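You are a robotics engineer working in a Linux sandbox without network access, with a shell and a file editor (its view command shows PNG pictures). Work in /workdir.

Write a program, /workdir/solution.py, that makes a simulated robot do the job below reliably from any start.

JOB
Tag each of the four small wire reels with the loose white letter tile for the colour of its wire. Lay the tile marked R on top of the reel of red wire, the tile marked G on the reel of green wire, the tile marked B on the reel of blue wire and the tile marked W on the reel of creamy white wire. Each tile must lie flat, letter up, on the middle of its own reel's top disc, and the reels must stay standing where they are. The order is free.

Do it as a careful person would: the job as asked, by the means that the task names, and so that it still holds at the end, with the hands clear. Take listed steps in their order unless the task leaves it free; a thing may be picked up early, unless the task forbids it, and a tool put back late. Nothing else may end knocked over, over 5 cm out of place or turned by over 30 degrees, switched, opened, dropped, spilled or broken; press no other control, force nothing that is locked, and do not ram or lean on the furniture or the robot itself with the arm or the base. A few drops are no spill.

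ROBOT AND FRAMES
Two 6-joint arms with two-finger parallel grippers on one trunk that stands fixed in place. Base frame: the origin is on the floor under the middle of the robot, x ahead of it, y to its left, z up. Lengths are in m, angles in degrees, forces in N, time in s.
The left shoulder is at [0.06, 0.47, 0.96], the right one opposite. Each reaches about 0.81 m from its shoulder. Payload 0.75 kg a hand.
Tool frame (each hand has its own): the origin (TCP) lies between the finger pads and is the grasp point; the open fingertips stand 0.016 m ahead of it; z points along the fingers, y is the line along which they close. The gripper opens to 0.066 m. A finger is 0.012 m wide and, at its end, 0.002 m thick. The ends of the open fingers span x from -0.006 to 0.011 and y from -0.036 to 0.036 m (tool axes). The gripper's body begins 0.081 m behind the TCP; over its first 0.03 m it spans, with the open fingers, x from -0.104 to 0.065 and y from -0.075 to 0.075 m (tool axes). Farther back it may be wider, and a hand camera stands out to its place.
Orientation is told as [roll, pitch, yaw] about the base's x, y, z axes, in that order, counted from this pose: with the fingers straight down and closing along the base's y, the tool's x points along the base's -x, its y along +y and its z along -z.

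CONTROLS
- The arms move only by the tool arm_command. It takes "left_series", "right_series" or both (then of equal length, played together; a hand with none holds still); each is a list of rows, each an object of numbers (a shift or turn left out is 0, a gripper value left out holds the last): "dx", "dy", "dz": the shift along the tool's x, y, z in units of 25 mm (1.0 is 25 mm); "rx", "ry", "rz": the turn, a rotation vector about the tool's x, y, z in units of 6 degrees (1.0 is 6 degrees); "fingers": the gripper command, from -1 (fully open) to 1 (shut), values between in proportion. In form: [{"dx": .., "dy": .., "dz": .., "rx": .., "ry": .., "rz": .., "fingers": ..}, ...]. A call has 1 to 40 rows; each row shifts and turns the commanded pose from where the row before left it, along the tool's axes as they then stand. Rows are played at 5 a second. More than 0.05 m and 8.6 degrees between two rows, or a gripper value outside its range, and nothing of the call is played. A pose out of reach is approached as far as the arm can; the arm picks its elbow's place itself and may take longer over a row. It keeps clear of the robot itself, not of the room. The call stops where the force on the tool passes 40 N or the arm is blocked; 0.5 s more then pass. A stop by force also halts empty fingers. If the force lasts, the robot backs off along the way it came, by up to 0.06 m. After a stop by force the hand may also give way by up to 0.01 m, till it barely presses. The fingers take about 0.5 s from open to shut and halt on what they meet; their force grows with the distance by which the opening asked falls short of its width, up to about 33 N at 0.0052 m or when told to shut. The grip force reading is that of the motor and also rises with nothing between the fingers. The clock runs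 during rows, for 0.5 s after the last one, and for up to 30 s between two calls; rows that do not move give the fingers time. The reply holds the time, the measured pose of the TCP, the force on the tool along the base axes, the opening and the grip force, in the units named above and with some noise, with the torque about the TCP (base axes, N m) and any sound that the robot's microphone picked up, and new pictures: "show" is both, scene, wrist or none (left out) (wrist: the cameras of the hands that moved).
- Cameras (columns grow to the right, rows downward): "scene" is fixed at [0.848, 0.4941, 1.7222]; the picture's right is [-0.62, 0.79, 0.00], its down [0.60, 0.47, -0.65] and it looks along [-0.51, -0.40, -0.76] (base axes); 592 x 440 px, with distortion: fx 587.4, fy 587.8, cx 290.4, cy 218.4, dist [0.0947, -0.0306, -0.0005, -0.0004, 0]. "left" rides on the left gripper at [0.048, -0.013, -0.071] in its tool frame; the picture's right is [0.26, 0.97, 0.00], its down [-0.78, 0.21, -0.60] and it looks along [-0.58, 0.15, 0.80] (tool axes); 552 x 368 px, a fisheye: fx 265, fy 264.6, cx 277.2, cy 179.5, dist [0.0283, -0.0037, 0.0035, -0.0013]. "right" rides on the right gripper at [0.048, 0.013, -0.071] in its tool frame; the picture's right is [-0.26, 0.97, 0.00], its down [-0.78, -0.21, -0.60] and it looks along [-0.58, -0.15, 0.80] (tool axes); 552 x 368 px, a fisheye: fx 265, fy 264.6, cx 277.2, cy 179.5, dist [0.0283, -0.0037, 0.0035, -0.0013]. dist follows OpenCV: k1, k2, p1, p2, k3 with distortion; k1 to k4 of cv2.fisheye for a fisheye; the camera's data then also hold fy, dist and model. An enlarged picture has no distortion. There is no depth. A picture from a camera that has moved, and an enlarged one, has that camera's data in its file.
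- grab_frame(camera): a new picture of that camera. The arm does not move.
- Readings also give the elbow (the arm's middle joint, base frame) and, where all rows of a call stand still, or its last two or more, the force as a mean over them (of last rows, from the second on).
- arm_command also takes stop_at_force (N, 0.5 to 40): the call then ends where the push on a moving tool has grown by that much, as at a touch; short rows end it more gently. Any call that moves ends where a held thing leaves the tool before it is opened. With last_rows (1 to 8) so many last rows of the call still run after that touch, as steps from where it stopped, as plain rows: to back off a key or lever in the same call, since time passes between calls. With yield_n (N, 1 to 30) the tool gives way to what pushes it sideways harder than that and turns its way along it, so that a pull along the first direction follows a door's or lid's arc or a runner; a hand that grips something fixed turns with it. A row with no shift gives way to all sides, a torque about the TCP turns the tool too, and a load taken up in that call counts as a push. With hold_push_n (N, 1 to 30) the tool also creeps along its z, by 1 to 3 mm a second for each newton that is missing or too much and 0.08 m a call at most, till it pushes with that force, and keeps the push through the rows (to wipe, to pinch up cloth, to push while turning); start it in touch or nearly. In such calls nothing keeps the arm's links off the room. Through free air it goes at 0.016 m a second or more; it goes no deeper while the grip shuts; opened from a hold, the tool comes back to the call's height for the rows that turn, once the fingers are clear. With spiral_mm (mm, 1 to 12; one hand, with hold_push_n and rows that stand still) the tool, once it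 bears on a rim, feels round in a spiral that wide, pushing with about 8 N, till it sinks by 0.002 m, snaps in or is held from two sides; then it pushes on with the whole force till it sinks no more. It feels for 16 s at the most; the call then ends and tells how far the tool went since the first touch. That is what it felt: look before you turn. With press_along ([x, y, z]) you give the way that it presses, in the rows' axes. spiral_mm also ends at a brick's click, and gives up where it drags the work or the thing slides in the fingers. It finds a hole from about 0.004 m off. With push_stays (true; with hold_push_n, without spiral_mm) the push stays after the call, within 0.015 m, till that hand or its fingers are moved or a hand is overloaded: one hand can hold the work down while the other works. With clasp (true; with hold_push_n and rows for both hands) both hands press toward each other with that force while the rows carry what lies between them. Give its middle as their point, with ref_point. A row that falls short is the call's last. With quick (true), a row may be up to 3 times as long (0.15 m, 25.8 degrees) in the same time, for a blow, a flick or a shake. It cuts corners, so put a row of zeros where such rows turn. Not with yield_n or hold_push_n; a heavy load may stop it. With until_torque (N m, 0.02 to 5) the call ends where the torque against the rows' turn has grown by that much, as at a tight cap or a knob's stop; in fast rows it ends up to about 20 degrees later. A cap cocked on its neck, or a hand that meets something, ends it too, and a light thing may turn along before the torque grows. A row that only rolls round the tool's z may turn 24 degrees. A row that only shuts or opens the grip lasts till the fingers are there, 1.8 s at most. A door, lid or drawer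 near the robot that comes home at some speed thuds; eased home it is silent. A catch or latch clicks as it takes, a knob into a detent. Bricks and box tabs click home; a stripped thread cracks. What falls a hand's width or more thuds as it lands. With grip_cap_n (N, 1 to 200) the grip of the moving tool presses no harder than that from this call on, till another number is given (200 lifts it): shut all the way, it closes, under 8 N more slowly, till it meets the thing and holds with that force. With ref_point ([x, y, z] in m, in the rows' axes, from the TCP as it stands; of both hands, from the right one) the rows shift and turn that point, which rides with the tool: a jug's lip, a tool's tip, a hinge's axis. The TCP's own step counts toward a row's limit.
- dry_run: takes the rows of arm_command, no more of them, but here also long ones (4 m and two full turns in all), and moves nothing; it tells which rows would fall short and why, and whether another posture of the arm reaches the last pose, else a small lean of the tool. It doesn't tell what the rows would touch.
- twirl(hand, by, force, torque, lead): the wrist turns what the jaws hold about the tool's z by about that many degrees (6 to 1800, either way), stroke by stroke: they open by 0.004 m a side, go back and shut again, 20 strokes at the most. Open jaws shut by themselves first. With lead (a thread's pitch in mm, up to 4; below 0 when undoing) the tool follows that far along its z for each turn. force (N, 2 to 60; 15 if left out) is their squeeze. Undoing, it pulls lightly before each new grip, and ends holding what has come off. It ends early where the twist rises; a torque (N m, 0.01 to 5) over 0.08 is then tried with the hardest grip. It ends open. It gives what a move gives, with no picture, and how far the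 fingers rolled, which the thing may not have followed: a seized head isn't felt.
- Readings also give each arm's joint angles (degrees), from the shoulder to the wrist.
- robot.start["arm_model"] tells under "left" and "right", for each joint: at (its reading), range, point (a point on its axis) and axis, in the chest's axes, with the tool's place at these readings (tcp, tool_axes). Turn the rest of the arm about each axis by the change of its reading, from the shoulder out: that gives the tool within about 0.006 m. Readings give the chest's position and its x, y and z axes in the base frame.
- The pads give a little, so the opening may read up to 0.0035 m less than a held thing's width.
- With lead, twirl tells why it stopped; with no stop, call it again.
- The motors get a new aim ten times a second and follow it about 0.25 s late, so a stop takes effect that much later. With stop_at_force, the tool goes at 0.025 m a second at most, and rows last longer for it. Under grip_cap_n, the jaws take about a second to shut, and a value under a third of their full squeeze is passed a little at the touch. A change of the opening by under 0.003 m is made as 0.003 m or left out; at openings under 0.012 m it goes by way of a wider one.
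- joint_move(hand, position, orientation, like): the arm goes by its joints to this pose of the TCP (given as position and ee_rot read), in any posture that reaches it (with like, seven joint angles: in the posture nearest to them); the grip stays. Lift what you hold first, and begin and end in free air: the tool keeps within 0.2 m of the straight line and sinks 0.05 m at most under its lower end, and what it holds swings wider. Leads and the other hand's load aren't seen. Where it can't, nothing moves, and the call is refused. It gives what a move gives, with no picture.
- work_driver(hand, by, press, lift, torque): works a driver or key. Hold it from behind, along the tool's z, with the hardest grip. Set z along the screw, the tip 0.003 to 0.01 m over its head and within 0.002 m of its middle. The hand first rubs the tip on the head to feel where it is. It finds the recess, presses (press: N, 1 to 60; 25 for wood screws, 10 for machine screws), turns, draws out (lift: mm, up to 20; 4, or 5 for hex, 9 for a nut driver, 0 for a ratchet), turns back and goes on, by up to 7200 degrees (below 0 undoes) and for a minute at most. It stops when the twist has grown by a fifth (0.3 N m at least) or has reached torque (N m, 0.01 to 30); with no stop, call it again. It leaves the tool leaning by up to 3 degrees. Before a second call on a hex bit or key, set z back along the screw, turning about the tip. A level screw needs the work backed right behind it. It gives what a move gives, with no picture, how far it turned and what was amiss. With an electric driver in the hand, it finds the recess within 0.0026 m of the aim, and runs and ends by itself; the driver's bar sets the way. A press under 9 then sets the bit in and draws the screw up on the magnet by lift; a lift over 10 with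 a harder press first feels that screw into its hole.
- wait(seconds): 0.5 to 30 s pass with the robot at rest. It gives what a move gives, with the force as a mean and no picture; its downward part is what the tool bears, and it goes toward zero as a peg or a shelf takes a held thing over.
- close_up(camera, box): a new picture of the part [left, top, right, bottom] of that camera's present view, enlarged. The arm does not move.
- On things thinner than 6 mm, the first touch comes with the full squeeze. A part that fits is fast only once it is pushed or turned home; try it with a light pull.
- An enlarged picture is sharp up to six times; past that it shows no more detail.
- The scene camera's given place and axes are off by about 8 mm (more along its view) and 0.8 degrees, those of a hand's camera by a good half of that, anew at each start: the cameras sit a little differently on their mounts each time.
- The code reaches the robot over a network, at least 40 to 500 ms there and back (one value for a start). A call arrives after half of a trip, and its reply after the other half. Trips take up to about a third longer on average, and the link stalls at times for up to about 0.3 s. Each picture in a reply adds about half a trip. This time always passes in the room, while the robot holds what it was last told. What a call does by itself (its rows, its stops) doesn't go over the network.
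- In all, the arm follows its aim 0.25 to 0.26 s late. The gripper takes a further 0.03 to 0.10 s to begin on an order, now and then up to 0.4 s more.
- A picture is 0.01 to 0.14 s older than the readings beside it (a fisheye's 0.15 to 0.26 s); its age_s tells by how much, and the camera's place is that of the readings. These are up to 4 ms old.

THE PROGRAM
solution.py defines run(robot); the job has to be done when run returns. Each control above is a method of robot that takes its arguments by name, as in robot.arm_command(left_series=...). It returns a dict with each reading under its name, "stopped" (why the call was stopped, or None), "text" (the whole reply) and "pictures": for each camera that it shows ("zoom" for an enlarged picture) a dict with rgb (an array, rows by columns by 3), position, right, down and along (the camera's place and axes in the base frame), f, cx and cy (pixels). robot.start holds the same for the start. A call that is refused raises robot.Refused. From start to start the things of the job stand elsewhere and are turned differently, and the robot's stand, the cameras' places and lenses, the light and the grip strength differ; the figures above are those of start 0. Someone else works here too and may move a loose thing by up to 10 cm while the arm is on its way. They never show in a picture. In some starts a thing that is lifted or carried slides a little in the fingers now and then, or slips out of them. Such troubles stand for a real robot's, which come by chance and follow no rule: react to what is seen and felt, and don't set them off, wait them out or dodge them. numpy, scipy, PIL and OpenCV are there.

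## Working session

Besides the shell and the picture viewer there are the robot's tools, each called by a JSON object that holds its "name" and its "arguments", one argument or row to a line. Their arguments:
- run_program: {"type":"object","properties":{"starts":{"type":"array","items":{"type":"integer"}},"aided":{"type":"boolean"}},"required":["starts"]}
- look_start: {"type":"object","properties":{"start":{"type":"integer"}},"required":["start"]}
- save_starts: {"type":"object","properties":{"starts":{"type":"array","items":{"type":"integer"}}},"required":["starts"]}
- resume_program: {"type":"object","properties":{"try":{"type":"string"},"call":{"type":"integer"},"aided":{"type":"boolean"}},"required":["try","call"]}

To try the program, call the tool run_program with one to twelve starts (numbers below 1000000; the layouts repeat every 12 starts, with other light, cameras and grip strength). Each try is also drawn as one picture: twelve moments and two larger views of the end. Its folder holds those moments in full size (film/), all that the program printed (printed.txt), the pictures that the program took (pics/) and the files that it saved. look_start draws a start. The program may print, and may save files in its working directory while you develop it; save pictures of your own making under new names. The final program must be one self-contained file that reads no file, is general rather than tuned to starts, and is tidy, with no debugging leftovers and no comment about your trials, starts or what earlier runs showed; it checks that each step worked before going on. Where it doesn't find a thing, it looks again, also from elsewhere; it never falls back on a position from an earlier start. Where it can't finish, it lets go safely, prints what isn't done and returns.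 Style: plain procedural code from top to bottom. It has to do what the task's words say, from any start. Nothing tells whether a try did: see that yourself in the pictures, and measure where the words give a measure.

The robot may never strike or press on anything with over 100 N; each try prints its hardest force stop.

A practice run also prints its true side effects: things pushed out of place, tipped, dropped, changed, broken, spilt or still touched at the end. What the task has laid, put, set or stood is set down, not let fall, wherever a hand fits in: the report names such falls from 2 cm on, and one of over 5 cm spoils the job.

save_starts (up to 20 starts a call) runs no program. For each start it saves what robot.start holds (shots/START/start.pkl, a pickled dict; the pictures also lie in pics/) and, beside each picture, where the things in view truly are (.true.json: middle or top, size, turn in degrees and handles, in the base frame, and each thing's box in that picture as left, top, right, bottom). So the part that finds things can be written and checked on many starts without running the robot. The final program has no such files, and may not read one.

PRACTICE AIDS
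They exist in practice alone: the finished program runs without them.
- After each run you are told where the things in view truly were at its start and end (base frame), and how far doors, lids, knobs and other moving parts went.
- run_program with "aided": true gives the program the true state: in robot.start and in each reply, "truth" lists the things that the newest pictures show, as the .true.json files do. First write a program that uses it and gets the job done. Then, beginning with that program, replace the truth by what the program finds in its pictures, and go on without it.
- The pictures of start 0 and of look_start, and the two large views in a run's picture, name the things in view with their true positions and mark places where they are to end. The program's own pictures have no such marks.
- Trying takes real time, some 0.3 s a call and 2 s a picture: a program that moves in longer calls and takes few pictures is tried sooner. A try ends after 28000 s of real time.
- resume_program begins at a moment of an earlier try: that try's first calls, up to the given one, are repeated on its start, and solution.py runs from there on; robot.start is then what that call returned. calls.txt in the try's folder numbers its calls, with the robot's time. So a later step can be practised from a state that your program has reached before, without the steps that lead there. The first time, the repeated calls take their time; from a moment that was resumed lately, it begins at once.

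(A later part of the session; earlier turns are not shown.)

```bash
cd /workdir; ls; ls src my runs; wc -l src/*; cat my/build.sh
```

```text
__pycache__
my
pics
runs
shots
solution.py
src
start0
my:
build.sh
c.py
dev.py
fits.pkl
fm.py
g.py
letters.pkl
lib.py
m_left.png
m_right.png
m_scene.png
mont.py
show.py
t1.py
t2.py
t3.py
t4.py
tr.py
v.png
x1.py

runs:
002_start0
003_start0
004_start0
004_start3
004_start8
006_start0
006_start10
006_start4
006_start9
007_start5

src:
a_base.py
b_vision.py
c_find.py
d_move.py
e_map.py
   95 src/a_base.py
  208 src/b_vision.py
  198 src/c_find.py
  106 src/d_move.py
   79 src/e_map.py
  686 total
#!/bin/bash
cd /workdir; cat src/[a-y]_*.py "$@" > solution.py; python3 -m py_compile solution.py && echo built $(wc -l < solution.py) lines
```

```bash
cd /workdir; cat src/a_base.py src/b_vision.py
```

```text
"""Lay each letter tile on the reel that holds wire of its colour.

The hand cameras measure everything. Tiles and reels have known shapes, so fitting their
outlines tells both where they are and how the hand truly stands above the board. A tile is
pinched across its width with both fingertips on the board, carried low and set on its reel.
Lengths are in metres and angles in radians, unless a name says otherwise.
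"""
import itertools

import cv2
import numpy as np
from scipy.ndimage import map_coordinates
from scipy.optimize import linear_sum_assignment
from scipy.spatial.transform import Rotation

DEG = np.pi / 180
UP = np.array([0.0, 0.0, 1.0])
FINGERS_DOWN = np.diag([-1.0, 1.0, -1.0])

# The things.
BOARD_Z = 0.72
TILE_LENGTH, TILE_WIDTH, TILE_THICK = 0.062, 0.0319, 0.0012
REEL_RADIUS, REEL_HEIGHT, DISC_THICK, WIRE_RADIUS = 0.0343, 0.043, 0.003, 0.030
TOP_Z = BOARD_Z + REEL_HEIGHT

# The gripper. A hand's pose is that of the point midway between its fingertips' ends.
TIP_AHEAD, FULL_OPENING = 0.016, 0.066
TIP_HALF_WIDTH, TIP_THICK = 0.005, 0.0016
FLARE_NEAR, FLARE_FAR, FLARE_OUT, FLARE_IN = 0.198, 0.360, 0.439, 0.0985


# ------------------------------------------------------------------ geometry

def turn_by(vector):
    return Rotation.from_rotvec(vector).as_matrix()


def turn_between(first, second):
    """The rotation vector, in the outer frame, that turns first into second."""
    return Rotation.from_matrix(second @ first.T).as_rotvec()


def heading(vector):
    return np.arctan2(vector[1], vector[0])


def wrapped(angle, period=2 * np.pi):
    return (angle + period / 2) % period - period / 2


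def unit(vectors):
    return vectors / (np.linalg.norm(vectors, axis=-1, keepdims=True) + 1e-12)


def pose(position, axes=np.eye(3)):
    matrix = np.eye(4)
    matrix[:3, :3], matrix[:3, 3] = axes, position
    return matrix


def flat_pose(x, y, z, yaw=0.0):
    return pose([x, y, z], turn_by(UP * yaw))


def inverse(frame):
    return pose(-frame[:3, 3] @ frame[:3, :3], frame[:3, :3].T)


def outward(frame, points):
    """Points given in a frame, in the outer frame."""
    return points @ frame[:3, :3].T + frame[:3, 3]


def inward(frame, points):
    """Points of the outer frame, in the given frame."""
    return (points - frame[:3, 3]) @ frame[:3, :3]


def nudged(frame, step):
    """A pose shifted by step[:3] and turned about its own origin by step[3:]."""
    return pose(frame[:3, 3] + step[:3], turn_by(step[3:]) @ frame[:3, :3])


def step_between(first, second):
    return np.r_[second[:3, 3] - first[:3, 3], turn_between(first[:3, :3], second[:3, :3])]


def raised(frame, height):
    return pose(frame[:3, 3] + UP * height, frame[:3, :3])


def distance(first, second):
    """The level distance between two poses."""
    return np.linalg.norm(first[:2, 3] - second[:2, 3])


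# ------------------------------------------------------------------ pictures

def view_of(picture):
    """A picture with its lens, and the camera's pose as the motors read it."""
    axes = np.column_stack([picture["right"], picture["down"], picture["along"]])
    rgb = cv2.GaussianBlur(picture["rgb"].astype(np.float32), (0, 0), 0.6)
    return {"rgb": rgb, "blue": rgb[:, :, 2].copy(), "bright": rgb.max(axis=2),
            "focal": np.array([picture["f"], picture.get("fy", picture["f"])]),
            "centre": np.array([picture["cx"], picture["cy"]]), "dist": picture.get("dist"),
            "pose": pose(picture["position"], Rotation.from_matrix(axes).as_matrix()),
            "hidden": np.zeros(rgb.shape[:2], np.uint8)}


def project(view, points):
    local = inward(view["pose"], points)
    if view["dist"] is None:
        scale = 1 / np.maximum(local[..., 2], 1e-3)
    else:
        off_axis = np.hypot(local[..., 0], local[..., 1]) + 1e-12
        angle = np.minimum(np.arctan2(off_axis, local[..., 2]), 1.6)
        scale = angle * np.polyval([*view["dist"][3::-1], 1], angle ** 2) / off_axis
    return local[..., :2] * scale[..., None] * view["focal"] + view["centre"]


def sample(image, pixels):
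    return map_coordinates(image, [pixels[..., 1], pixels[..., 0]], order=1, mode="nearest")


def in_sight(view, pixels):
    """Which pixels lie in the picture, inside the lens's circle and clear of the hand."""
    rows, columns = view["hidden"].shape
    u, v = pixels[..., 0], pixels[..., 1]
    seen = (u > 3) & (v > 3) & (u < columns - 4) & (v < rows - 4)
    if view["dist"] is not None:
        seen &= np.linalg.norm((pixels - view["centre"]) / view["focal"], axis=-1) < 1.05
    return seen & (view["hidden"][np.clip(v, 0, rows - 1).astype(int),
                                  np.clip(u, 0, columns - 1).astype(int)] == 0)


def hide(view, points, margin=3):
    """Marks what lies behind a convex body, given by points on it, as hidden."""
    ahead = points[inward(view["pose"], points)[:, 2] > 0.004]
    if len(ahead) > 2:
        hull = cv2.convexHull(np.clip(project(view, ahead), -5000, 5000).astype(np.int32))
        cv2.fillConvexPoly(view["hidden"], hull, 1)
        cv2.polylines(view["hidden"], [hull], True, 1, 2 * margin)


def finger_section(height, opening, side):
    """The four corners of a finger's cross-section at this height above its end."""
    near = TIP_HALF_WIDTH + FLARE_NEAR * height + np.clip(height - 0.047, 0, 0.01)
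    far = -TIP_HALF_WIDTH - FLARE_FAR * min(height, 0.07)
    inner = opening / 2 + FLARE_IN * min(height, 0.07)
    outer = opening / 2 + TIP_THICK + FLARE_OUT * min(height, 0.058)
    return np.array([[x, side * y, -height] for x in (near, far) for y in (inner, outer)])


def hide_fingers(view, hand_pose, opening):
    heights = [0, 0.015, 0.03, 0.047, 0.057, 0.07, 0.089]
    for side in (-1, 1):
        for low, high in zip(heights, heights[1:]):
            slab = np.vstack([finger_section(h, opening, side) for h in (low, high)])
            between = ((slab[:, None] + slab[None]) / 2).reshape(-1, 3)
            hide(view, outward(hand_pose, between))


def behind_reels(view, points, reels):
    """Which points one of the reels hides from the camera."""
    eye = view["pose"][:3, 3]
    hidden = np.zeros(len(points), bool)
    levels = [(DISC_THICK, REEL_RADIUS), (REEL_HEIGHT - DISC_THICK, REEL_RADIUS),
              (REEL_HEIGHT, REEL_RADIUS)] + [(h, WIRE_RADIUS) for h in (0.012, 0.021, 0.03)]
    for height, radius in levels:
        share = (BOARD_Z + height - points[:, 2]) / (eye[2] - points[:, 2])
        passing = points[:, :2] + share[:, None] * (eye - points)[:, :2]
        for reel in reels:
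            hidden |= (share > 1e-4) & (np.linalg.norm(passing - reel["pose"][:2, 3], axis=1) < radius)
    return hidden


def from_above(view, z, xs, ys):
    """The picture laid onto the level z, rows along x and columns along y, and where it is valid."""
    grid = np.stack(np.broadcast_arrays(xs[:, None], ys[None], z), axis=-1)
    pixels = project(view, grid).astype(np.float32)
    return cv2.remap(view["rgb"], pixels, None, cv2.INTER_LINEAR), in_sight(view, pixels)


# ------------------------------------------------------------------ fitting outlines

def plate_outline(eye, rim, normals, low, high):
    """A flat plate's outline: its lower edge where the side faces the eye, else its upper edge."""
    facing = np.sum((eye[:2] - rim) * normals, axis=1) > 0
    normals = np.c_[normals, np.zeros(len(rim))]
    return np.c_[rim, np.where(facing, low, high)], np.cross(UP, normals), normals


def tile_outline(eye):
    rim, normals = [], []
    for side in (-1, 1):
        rim += [(x, side * TILE_WIDTH / 2) for x in np.linspace(-0.029, 0.029, 30)]
        rim += [(side * TILE_LENGTH / 2, y) for y in np.linspace(-0.014, 0.014, 18)]
        normals += [(0, side)] * 30 + [(side, 0)] * 18
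    return plate_outline(eye, np.array(rim), np.array(normals), 0, TILE_THICK)


def reel_outline(eye):
    angles = np.linspace(0, 2 * np.pi, 72, endpoint=False)
    normals = np.c_[np.cos(angles), np.sin(angles)]
    discs = [plate_outline(eye, REEL_RADIUS * normals, normals, top - DISC_THICK, top)
             for top in (DISC_THICK, REEL_HEIGHT)]
    return tuple(np.vstack(parts) for parts in zip(*discs))


def fingers_outline(eye, opening):
    """The straight edges that bound the fingers' ends as the hand's camera sees them."""
    points, tangents, normals = [], [], []
    for side in (-1, 1):
        near_in, near_out, far_in, _ = finger_section(0, opening, side)
        up_near_in, up_near_out, up_far_in, _ = finger_section(0.028, opening, side)
        edges = [(near_out, up_near_out, 16, (0, side, 0)), (near_in, near_out, 3, (0, 0, 1))]
        if side * eye[1] < opening / 2 - eye[2] * FLARE_IN:
            edges += [(near_in, far_in, 8, (0, -side, 0)), (far_in, up_far_in, 12, (0, -side, 0))]
        else:
            edges += [(near_in, up_near_in, 12, (0, -side, 0))]
        for start, end, count, normal in edges:
            points += list(np.linspace(start, end, count + 2)[1:-1])
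            tangents += [unit(end - start)] * count
            normals += [normal] * count
    return np.array(points), np.array(tangents), np.array(normals, float)


def outline(view, thing, reels):
    """The visible outline: points in the thing's frame, their pixels and outward pixel normals."""
    eye = inward(thing["pose"], view["pose"][:3, 3])
    if thing["kind"] == "fingers":
        local, tangents, normals = fingers_outline(eye, thing["opening"])
    else:
        local, tangents, normals = (tile_outline if thing["kind"] == "tile" else reel_outline)(eye)
    pixels, ahead, beside = (project(view, outward(thing["pose"], local + shift))
                             for shift in (0, 1e-4 * tangents, 1e-4 * normals))
    across = unit((ahead - pixels)[:, ::-1] * [1, -1])
    across *= np.sign(np.sum(across * (beside - pixels), axis=1))[:, None]
    seen = in_sight(view, pixels)
    seen &= ~behind_reels(view, outward(thing["pose"], local + 0.0015 * normals), reels)
    return local[seen], pixels[seen], across[seen]


def find_edges(view, kind, pixels, across, reach):
    """How far along each normal the edge lies, in pixels, and whether it is a clear one."""
    offsets = np.arange(-np.ceil(reach) - 3, np.ceil(reach) + 3.1, 0.5)
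    line = pixels[:, None] + offsets[None, :, None] * across[:, None]
    values = sample(view["blue" if kind == "tile" else "bright"], line)
    rise = (values[:, 4:] - values[:, :-4]) * (-1 if kind == "tile" else 1)
    contrast = rise / (values[:, 4:] + values[:, :-4] + 30)
    offsets = offsets[2:-2]
    best = np.argmax(rise * np.exp(-0.5 * (offsets / reach) ** 2) * (abs(offsets) <= reach), axis=1)
    near = rise * (abs(offsets - offsets[best][:, None]) <= 2)
    weights = np.clip(near - 0.5 * near.max(axis=1, keepdims=True), 0, None)
    found = weights @ offsets / (weights.sum(axis=1) + 1e-9)
    return found, contrast[np.arange(len(best)), best] > 0.06


def fit_outlines(view, camera_slack, things, reaches):
    """Moves the camera and the things, each within its slack, till the outlines match the picture.

    A slack holds the likely error of a pose along and about x, y and z. Each thing gets "edges",
    the number of outline points that match, and "match", their share of the visible ones.
    """
    bodies = [view] + things
    starts = [body["pose"] for body in bodies]
    slack = np.maximum(np.concatenate([camera_slack] + [thing["slack"] for thing in things]), 1e-6)
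    reels = [thing for thing in things if thing["kind"] == "reel"]
    for reach in reaches:
        eye = view["pose"][:3, 3]
        slopes, misses, weights = [], [], []
        for number, thing in enumerate(things, 1):
            local, pixels, across = outline(view, thing, reels)
            thing["edges"], thing["match"] = 0, 0.0
            if len(local) < 4:
                continue
            points = outward(thing["pose"], local)
            per_metre = view["focal"][0] / np.linalg.norm(points.mean(axis=0) - eye)
            search = max(reach * per_metre, 1.5)
            miss, clear = find_edges(view, thing["kind"], pixels, across, search)
            noise = 0.25 + (0.0003 if thing["kind"] == "reel" else 0.00005) * per_metre
            thing["edges"] = int(np.sum(clear & (abs(miss) < 3 * noise)))
            thing["match"] = thing["edges"] / len(local)
            pull = np.column_stack([np.sum((project(view, points + 1e-5 * axis) - pixels) * across, axis=1)
                                    for axis in np.eye(3)]) / 1e-5
            slope = np.zeros((len(points), len(slack)))
            slope[:, :6] = -np.c_[pull, np.cross(points - eye, pull)]
            slope[:, 6 * number:6 * number + 6] = np.c_[pull, np.cross(points - thing["pose"][:3, 3], pull)]
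            slopes.append(slope[clear])
            misses.append(miss[clear])
            weights.append(np.tile([noise, max(noise, search / 5)], (clear.sum(), 1)))
        if not slopes:
            return
        slope, miss, (noise, spread) = np.vstack(slopes) * slack, np.concatenate(misses), np.vstack(weights).T
        gone = np.concatenate([step_between(start, body["pose"]) for start, body in zip(starts, bodies)]) / slack
        step = np.zeros(len(slack))
        for widening in (6, 3, 2, 2):
            trust = 1 / (1 + ((miss - slope @ step) / (widening * spread)) ** 2) ** 2 / (3 * spread ** 2)
            step = np.linalg.solve(slope.T @ (slope * trust[:, None]) + np.eye(len(slack)),
                                   slope.T @ (trust * miss) - gone)
        for body, own in zip(bodies, (step * slack).reshape(-1, 6)):
            body["pose"] = nudged(body["pose"], own)
```

```bash
cd /workdir; cat src/c_find.py src/d_move.py src/e_map.py
```

```text
# ------------------------------------------------------------------ finding tiles and reels

NAMES = "RGBW"
CELL = 0.002
# The letters as strokes, in mm from the tile's middle: to the right, upward.
STROKES = {
    "R": [[(-5.9, -21), (-5.9, 20.7), (0.5, 20.7), (4.3, 18.5), (5.9, 13), (5.9, 8.5), (4.3, 3),
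           (0.5, 0.8), (-5.9, 0.8)], [(1.8, 0), (6, -21)]],
    "G": [[(6, 10), (5.8, 14), (4, 19), (0, 20.6), (-4, 19), (-6, 13), (-6.4, 0), (-6, -13),
           (-4, -18.5), (0, -20.3), (4, -17.5), (6.3, -12)], [(6.6, -20.5), (6.4, -2.4), (2, -2.4)]],
    "B": [[(-5.9, 1.5), (0.5, 1.5), (4, 3.5), (5.7, 8), (5.9, 13), (4.4, 18.5), (0.5, 20.7),
           (-5.9, 20.7), (-5.9, -20.5), (1, -20.5), (5, -18.3), (6.8, -13), (6.8, -8), (4.8, -1.5),
           (0.5, 1.5)]],
    "W": [[(-11.4, 21.5), (-6.3, -21), (-0.3, 21.5), (6.1, -21), (10.8, 21.5)]],
}
# The wire's colour as shares of red, green and blue.
WIRE_COLOURS = {"R": (0.70, 0.18, 0.12), "G": (0.23, 0.50, 0.27), "B": (0.17, 0.29, 0.54),
                "W": (0.39, 0.34, 0.27)}
ON_THE_LEVEL = np.array([0.02, 0.02, 0, 0, 0, 0.3])


def tile_face(name):
    """The tile's brightness on a 0.25 mm grid, 80 mm square: rows along its x, columns along its y."""
    face = np.full((321, 321), 110, np.uint8)
    face[36:285, 96:225] = 255
    for stroke in STROKES[name]:
        points = np.array([(160 - 4 * right, 160 + 4 * up) for right, up in stroke])
        cv2.polylines(face, [np.round(points).astype(np.int32)], False, 30, 13 if name == "W" else 15)
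    return face.astype(np.float32) / 255


FACES = {name: tile_face(name) for name in NAMES}


def face_at(face, points):
    return sample(face, points[..., 1::-1] * 4000 + 160)


def tile_patterns():
    """For each turn of a tile: the window it fills on the search grid, and each letter's pattern."""
    steps = np.arange(-20, 21) * CELL
    grid = np.stack(np.broadcast_arrays(steps[:, None], steps[None], 0.0), axis=-1)
    blurred = {name: cv2.GaussianBlur(face, (0, 0), 6) for name, face in FACES.items()}
    for yaw in np.arange(0, 360, 10) * DEG:
        local = grid @ turn_by(UP * yaw)
        window = ((abs(local[..., 0]) < TILE_LENGTH / 2 + 0.004)
                  & (abs(local[..., 1]) < TILE_WIDTH / 2 + 0.004)).astype(np.float32)
        patterns = {}
        for name, face in blurred.items():
            values = face_at(face, local)
            values = (values - values[window > 0].mean()) * window
            patterns[name] = (values / np.linalg.norm(values)).astype(np.float32)
        yield yaw, window, patterns


TILE_PATTERNS = list(tile_patterns())


def correlate(image, kernel):
    return cv2.filter2D(image, -1, kernel.astype(np.float32), borderType=cv2.BORDER_REPLICATE)


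def peaks(scores, least, apart):
    """The cells of the highest scores, best first, so many cells apart."""
    scores = scores.astype(np.float32)
    while scores.max() > least:
        row, column = np.unravel_index(scores.argmax(), scores.shape)
        yield row, column
        cv2.circle(scores, (int(column), int(row)), apart, -1, -1)


def spot_tiles(view, z, xs, ys):
    image, valid = from_above(view, z + TILE_THICK, xs, ys)
    if not valid.any():
        return []
    blue = cv2.GaussianBlur(np.where(valid, image[:, :, 2], np.median(image[valid, 2])), (0, 0), 0.6)
    best = np.zeros(blue.shape, np.float32)
    yaws = np.zeros(blue.shape)
    for yaw, window, patterns in TILE_PATTERNS:
        count = window.sum()
        spread = correlate(blue ** 2, window) - correlate(blue, window) ** 2 / count
        score = np.max([correlate(blue, pattern) for pattern in patterns.values()], axis=0)
        score /= np.sqrt(np.maximum(spread, 0) + count * 10 ** 2)
        yaws[score > best] = yaw
        best = np.maximum(best, score)
    return [{"kind": "tile", "pose": flat_pose(xs[row], ys[column], z, yaws[row, column]),
             "score": best[row, column], "slack": ON_THE_LEVEL}
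            for row, column in peaks(best * valid, 0.55, 13)]


def spot_reels(view, xs, ys):
    steps = np.arange(-22, 23) * CELL
    offsets = np.stack(np.broadcast_arrays(steps[:, None], steps[None]), axis=-1)
    ring = np.exp(-0.5 * ((np.linalg.norm(offsets, axis=-1) - REEL_RADIUS) / 0.003) ** 2)
    kernel = unit(offsets) * (ring / ring.sum())[..., None]
    score = 0
    for z, weight in ((TOP_Z, 1.0), (BOARD_Z + DISC_THICK / 2, 0.7)):
        image, valid = from_above(view, z, xs, ys)
        level = cv2.GaussianBlur(np.log(image.max(axis=2) + 20), (0, 0), 0.8)
        slope = np.stack(np.gradient(level), axis=-1)
        slope *= (valid / np.maximum(np.linalg.norm(slope, axis=-1), 0.1))[..., None]
        score = score + weight * sum(correlate(slope[..., k].copy(), kernel[..., k]) for k in (0, 1))
    return [{"kind": "reel", "pose": flat_pose(xs[row], ys[column], BOARD_Z),
             "score": score[row, column], "slack": ON_THE_LEVEL}
            for row, column in peaks(score, 0.3, 28)]


def read_letter(view, tile, reels):
    """The letter on a fitted tile, or None; turns the tile's frame so that x points up the letter."""
    local = np.array([(x, y, TILE_THICK) for x in np.linspace(-0.027, 0.027, 46)
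                      for y in np.linspace(-0.0135, 0.0135, 24)])
    points = outward(tile["pose"], local)
    pixels = project(view, points)
    seen = in_sight(view, pixels) & ~behind_reels(view, points, reels)
    if seen.mean() < 0.6:
        return None
    values = sample(view["blue"], pixels[seen])
    values = unit(values - values.mean())
    likeness = {}
    for name, way in itertools.product(NAMES, (1, -1)):
        expected = face_at(FACES[name], way * local[seen])
        likeness[name, way] = values @ unit(expected - expected.mean())
    name, way = max(likeness, key=likeness.get)
    rival = max(value for (other, _), value in likeness.items() if other != name)
    if likeness[name, way] < max(0.6, rival + 0.06):
        return None
    tile["pose"] = tile["pose"] @ np.diag([way, way, 1, 1])
    return name


def wire_colour(view, reel, reels):
    """The name of the colour of a fitted reel's wire, or None where too little of it shows."""
    eye = inward(reel["pose"], view["pose"][:3, 3])
    local = np.array([(np.cos(angle) * WIRE_RADIUS, np.sin(angle) * WIRE_RADIUS, height)
                      for angle in heading(eye) + np.linspace(-0.8, 0.8, 15)
                      for height in np.linspace(0.009, 0.031, 8)])
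    pixels = project(view, outward(reel["pose"], local))
    seen = in_sight(view, pixels)
    seen &= ~behind_reels(view, outward(reel["pose"], local * [1.02, 1.02, 1] + UP * 0.005), reels)
    if seen.sum() < 25 or np.linalg.norm(eye[:2]) - WIRE_RADIUS < 0.2 * eye[2]:
        return None
    colour = np.array([np.median(sample(view["rgb"][:, :, k], pixels[seen])) for k in range(3)])
    reel["colour"] = colour
    gaps = {name: np.linalg.norm(colour / colour.sum() - shares) for name, shares in WIRE_COLOURS.items()}
    name = min(gaps, key=gaps.get)
    return name if gaps[name] < 0.16 and colour.max() > (70 if name == "W" else 30) else None


def well_matched(thing):
    return thing["match"] > (0.7 if thing["kind"] == "tile" else 0.55) and thing["edges"] >= 25


def find_things(view, tilt_slack, x_range):
    """All tiles and reels that a picture shows; corrects the camera's height and tilt by them."""
    eye = view["pose"][:3, 3]
    half = min(0.3, 0.08 + eye[2] - BOARD_Z)
    xs, ys = np.arange(*x_range, CELL), np.arange(eye[1] - half, eye[1] + half, CELL)
    reels = spot_reels(view, xs, ys)
    tiles = spot_tiles(view, BOARD_Z, xs, ys)
    tiles += [tile for tile in spot_tiles(view, TOP_Z, xs, ys)
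              if any(distance(tile["pose"], reel["pose"]) < REEL_RADIUS for reel in reels)]
    things = reels
    for tile in sorted(tiles, key=lambda tile: -tile["score"]):
        ray = unit(tile["pose"][:3, 3] - eye)
        if all(np.linalg.norm(np.cross(ray, other["pose"][:3, 3] - eye)) > 0.015
               for other in things if other["kind"] == "tile"):
            things.append(tile)
    slack = np.array([0, 0, tilt_slack / 4, tilt_slack, tilt_slack, 0])
    fit_outlines(view, slack, things, [0.006, 0.005, 0.004, 0.003, 0.002, 0.001])
    things = [thing for thing in things if well_matched(thing)]
    fit_outlines(view, slack, things, [0.002, 0.001])
    reels = [thing for thing in things if thing["kind"] == "reel"]
    for thing in things:
        thing["name"] = (read_letter if thing["kind"] == "tile" else wire_colour)(view, thing, reels)
    return things


def find_mount(views, given_mount, opening):
    """Where a camera truly sits on its hand, from the fingertips in its pictures, or None.

    The fingers are dark and stay put in the pictures, so the brightest value that each pixel
    ever has shows them against a light ground.
    """
    view = dict(views[0], pose=given_mount, bright=np.max([view["bright"] for view in views], axis=0))
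    view["hidden"] = np.zeros_like(view["hidden"])
    fingers = {"kind": "fingers", "pose": np.eye(4), "opening": opening, "slack": np.zeros(6)}
    local, _, across = outline(view, fingers, [])
    soft = cv2.GaussianBlur(np.log(view["bright"] + 20), (0, 0), 2)
    steps = np.arange(-0.03, 0.0301, 0.002)
    shifts = np.array(list(itertools.product(steps, steps[6:-6], steps)))
    pixels = project(view, local[None] - shifts[:, None])
    contrast = np.mean(sample(soft, pixels + 3 * across) - sample(soft, pixels - 3 * across), axis=1)
    view["pose"] = nudged(given_mount, np.r_[shifts[contrast.argmax()], 0, 0, 0])
    fit_outlines(view, np.array([0.01] * 3 + [0.25 * DEG] * 3), [fingers],
                 [0.003, 0.002, 0.002, 0.001, 0.0005, 0.0005])
    return view["pose"] if fingers["match"] > 0.7 else None


# ------------------------------------------------------------------ moving

def upright(x, y, z, yaw=0.0, lean=0.0):
    """A hand pose with the fingers down. With lean, the wrist tips toward its camera's side."""
    return pose([x, y, z], turn_by(UP * yaw) @ turn_by([0, -lean, 0]) @ FINGERS_DOWN)


def yaw_of(hand_pose):
    return heading(-hand_pose[:3, 0])


def poses_between(first, second, stride, turn=7 * DEG):
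    """Poses along the straight way, the first left out; the wrist turns through straight ahead."""
    yaws = yaw_of(first), yaw_of(second)
    leans = [turn_by(-UP * yaw) @ end[:3, :3] for yaw, end in zip(yaws, (first, second))]
    shift, swing, tip = second[:3, 3] - first[:3, 3], yaws[1] - yaws[0], turn_between(*leans)
    count = int(np.ceil(max(np.linalg.norm(shift) / stride, (abs(swing) + np.linalg.norm(tip)) / turn, 1)))
    return [pose(first[:3, 3] + share * shift,
                 turn_by(UP * (yaws[0] + share * swing)) @ turn_by(share * tip) @ leans[0])
            for share in np.arange(1, count + 1) / count]


def take_readings(hand, reply):
    side = hand["side"]
    axes = Rotation.from_euler("xyz", reply[side + "_ee_rot"], degrees=True).as_matrix() @ FINGERS_DOWN
    hand["read"] = pose(np.array(reply[side + "_position"]) + TIP_AHEAD * axes[:, 2], axes)
    hand["opening"] = reply[side + "_gripper_width"]
    hand["force"] = np.array(reply[side + "_force"])
    hand["grip"] = reply[side + "_grip_force"]


def new_hand(robot, side):
    """A hand's state: "read" is its pose by the motors, "drift" leads from there to the true pose."""
    hand = {"robot": robot, "side": side, "drift": np.zeros(6),
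            "shoulder": np.add(robot.start["arm_model"][side]["point"][1], robot.start["chest position"])}
    take_readings(hand, robot.start)
    hand["aim"] = hand["read"]
    hand["mount"] = inverse(hand["read"]) @ view_of(robot.start["pictures"][side])["pose"]
    return hand


def true_pose(hand):
    return nudged(hand["read"], hand["drift"])


def play(hand, aims, opening=None, rest=0, **options):
    """Sends the hand's aim through these poses, a row each, then rests so many rows."""
    to_tcp = pose([0, 0, -TIP_AHEAD])
    rows = []
    for before, after in zip([hand["aim"]] + aims, aims):
        step = step_between(np.eye(4), inverse(before @ to_tcp) @ after @ to_tcp)
        rows.append(dict(zip(("dx", "dy", "dz", "rx", "ry", "rz"),
                             map(float, np.r_[step[:3] / 0.025, step[3:] / (6 * DEG)]))))
    rows += [{"dx": 0.0} for _ in range(rest)]
    if opening is not None:
        rows[0]["fingers"] = float(np.clip(1 - 2 * opening / FULL_OPENING, -1, 1))
    for first in range(0, len(rows), 40):
        reply = hand["robot"].arm_command(**{hand["side"] + "_series": rows[first:first + 40]}, **options)
        take_readings(hand, reply)
        if reply["stopped"]:
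            hand["aim"] = hand["read"]
            return reply
    hand["aim"] = aims[-1] if aims else hand["aim"]
    return reply


def travel(hand, goals, stride=0.02, **options):
    """Moves through true poses, roughly: the soft joints leave the hand some millimetres off."""
    aims = [hand["aim"]]
    for goal in goals:
        aims += poses_between(aims[-1], nudged(goal, -hand["drift"]), stride)
    return play(hand, aims[1:], **options)


def shift_aim(hand, step, stride=0.006, **options):
    return play(hand, poses_between(hand["aim"], nudged(hand["aim"], step), stride), **options)


def settle(hand, goal, tolerance, tries=6):
    """Adds what is missing to the aim till the hand is at the true pose; tells whether it is."""
    for _ in range(tries):
        miss = step_between(true_pose(hand), goal)
        if np.all(abs(miss) < tolerance):
            return True
        shift_aim(hand, 0.8 * miss)
    return np.all(abs(step_between(true_pose(hand), goal)) < tolerance)


def photograph(hand):
    """A picture of the hand's camera, placed where the hand is believed to be."""
    view = view_of(play(hand, [], rest=1, show="wrist")["pictures"][hand["side"]])
    view["read"] = hand["read"]
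    return view


def place_view(hand, view):
    believed = nudged(view["read"], hand["drift"])
    view["pose"] = believed @ hand["mount"]
    hide_fingers(view, believed, hand["opening"])
    return view


def learn_drift(hand, view):
    hand["drift"] = step_between(view["read"], view["pose"] @ inverse(hand["mount"]))


# ------------------------------------------------------------------ the map

def counterpart(scene, thing):
    """The thing on the map that a sighting stands for, or None."""
    if thing["name"]:
        return scene[thing["kind"]].get(thing["name"])
    near = [other for other in scene[thing["kind"]].values() if distance(other["pose"], thing["pose"]) < 0.012]
    return near[0] if near else None


def align_to_map(scene, view, things, slack):
    """Shifts and turns a view and its things on the level, so that they agree with the map.

    Things that disagree with the rest have been moved, and get no say.
    """
    pairs = [(thing, counterpart(scene, thing)) for thing in things]
    eye = view["pose"][:3, 3]
    slopes, misses = [], []
    for thing, known in pairs:
        if known:
            x, y, _ = thing["pose"][:3, 3] - eye
            step = step_between(thing["pose"], known["pose"])
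            lever = 0.03 if thing["kind"] == "tile" else 0
            slopes.append([[1, 0, -y], [0, 1, x], [0, 0, lever]])
            misses.append([step[0], step[1], lever * wrapped(step[5], np.pi)])
    if not slopes:
        return
    slopes, misses, move = np.array(slopes), np.array(misses), np.zeros(3)
    prior = np.diag([slack ** -2, slack ** -2, (5 * slack) ** -2])
    for spread in np.geomspace(2.5 * slack, 0.002, 12):
        trust = 1 / (1 + np.sum((misses - slopes @ move) ** 2, axis=1) / spread ** 2) ** 2 * (3 / spread) ** 2
        move = np.linalg.solve(np.einsum("n,nij,nik->jk", trust, slopes, slopes) + prior,
                               np.einsum("n,nij,ni->j", trust, slopes, misses))
    change = flat_pose(eye[0] + move[0], eye[1] + move[1], 0, move[2]) @ flat_pose(-eye[0], -eye[1], 0)
    for body in [view] + things:
        body["pose"] = change @ body["pose"]


def enter_on_map(scene, things):
    """Puts sightings on the map, unless the map holds the same place from a clearer one."""
    for thing in things:
        known = counterpart(scene, thing)
        thing["name"] = known["name"] if known else thing["name"]
        moved = known is None or np.linalg.norm(step_between(known["pose"], thing["pose"])
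                                                * [1, 1, 1, 0, 0, 0.03]) > 0.0025
        if thing["name"] and (thing["edges"] > 45 if moved else thing["edges"] > 0.9 * known["edges"]):
            scene[thing["kind"]][thing["name"]] = thing


def take_in(scene, hand, view, slack):
    """Finds the things in a view, learns from them where the hand is, and updates the map."""
    place_view(hand, view)
    things = find_things(view, 4 * slack, scene["x range"])
    if things:
        align_to_map(scene, view, things, slack)
        learn_drift(hand, view)
        enter_on_map(scene, things)
    return things


def look(scene, hand, slack=0.004):
    return take_in(scene, hand, photograph(hand), slack)


def track(scene, hand, target):
    """Measures the hand's pose against one thing near it. Tells whether the thing is where it was."""
    view = place_view(hand, photograph(hand))
    things = [dict(target, slack=np.zeros(6))]
    things += [dict(other, slack=np.array([0.002, 0.002, 0, 0, 0, 0.05]))
               for kind in ("tile", "reel") for other in scene[kind].values()
               if other is not target and distance(other["pose"], target["pose"]) < 0.12]
    fit_outlines(view, np.array([0.003] * 3 + [1 * DEG] * 3), things, [0.004, 0.003, 0.002, 0.001, 0.001])
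    hand["seen"] = things[0]
    if not well_matched(things[0]):
        return False
    learn_drift(hand, view)
    return True
```

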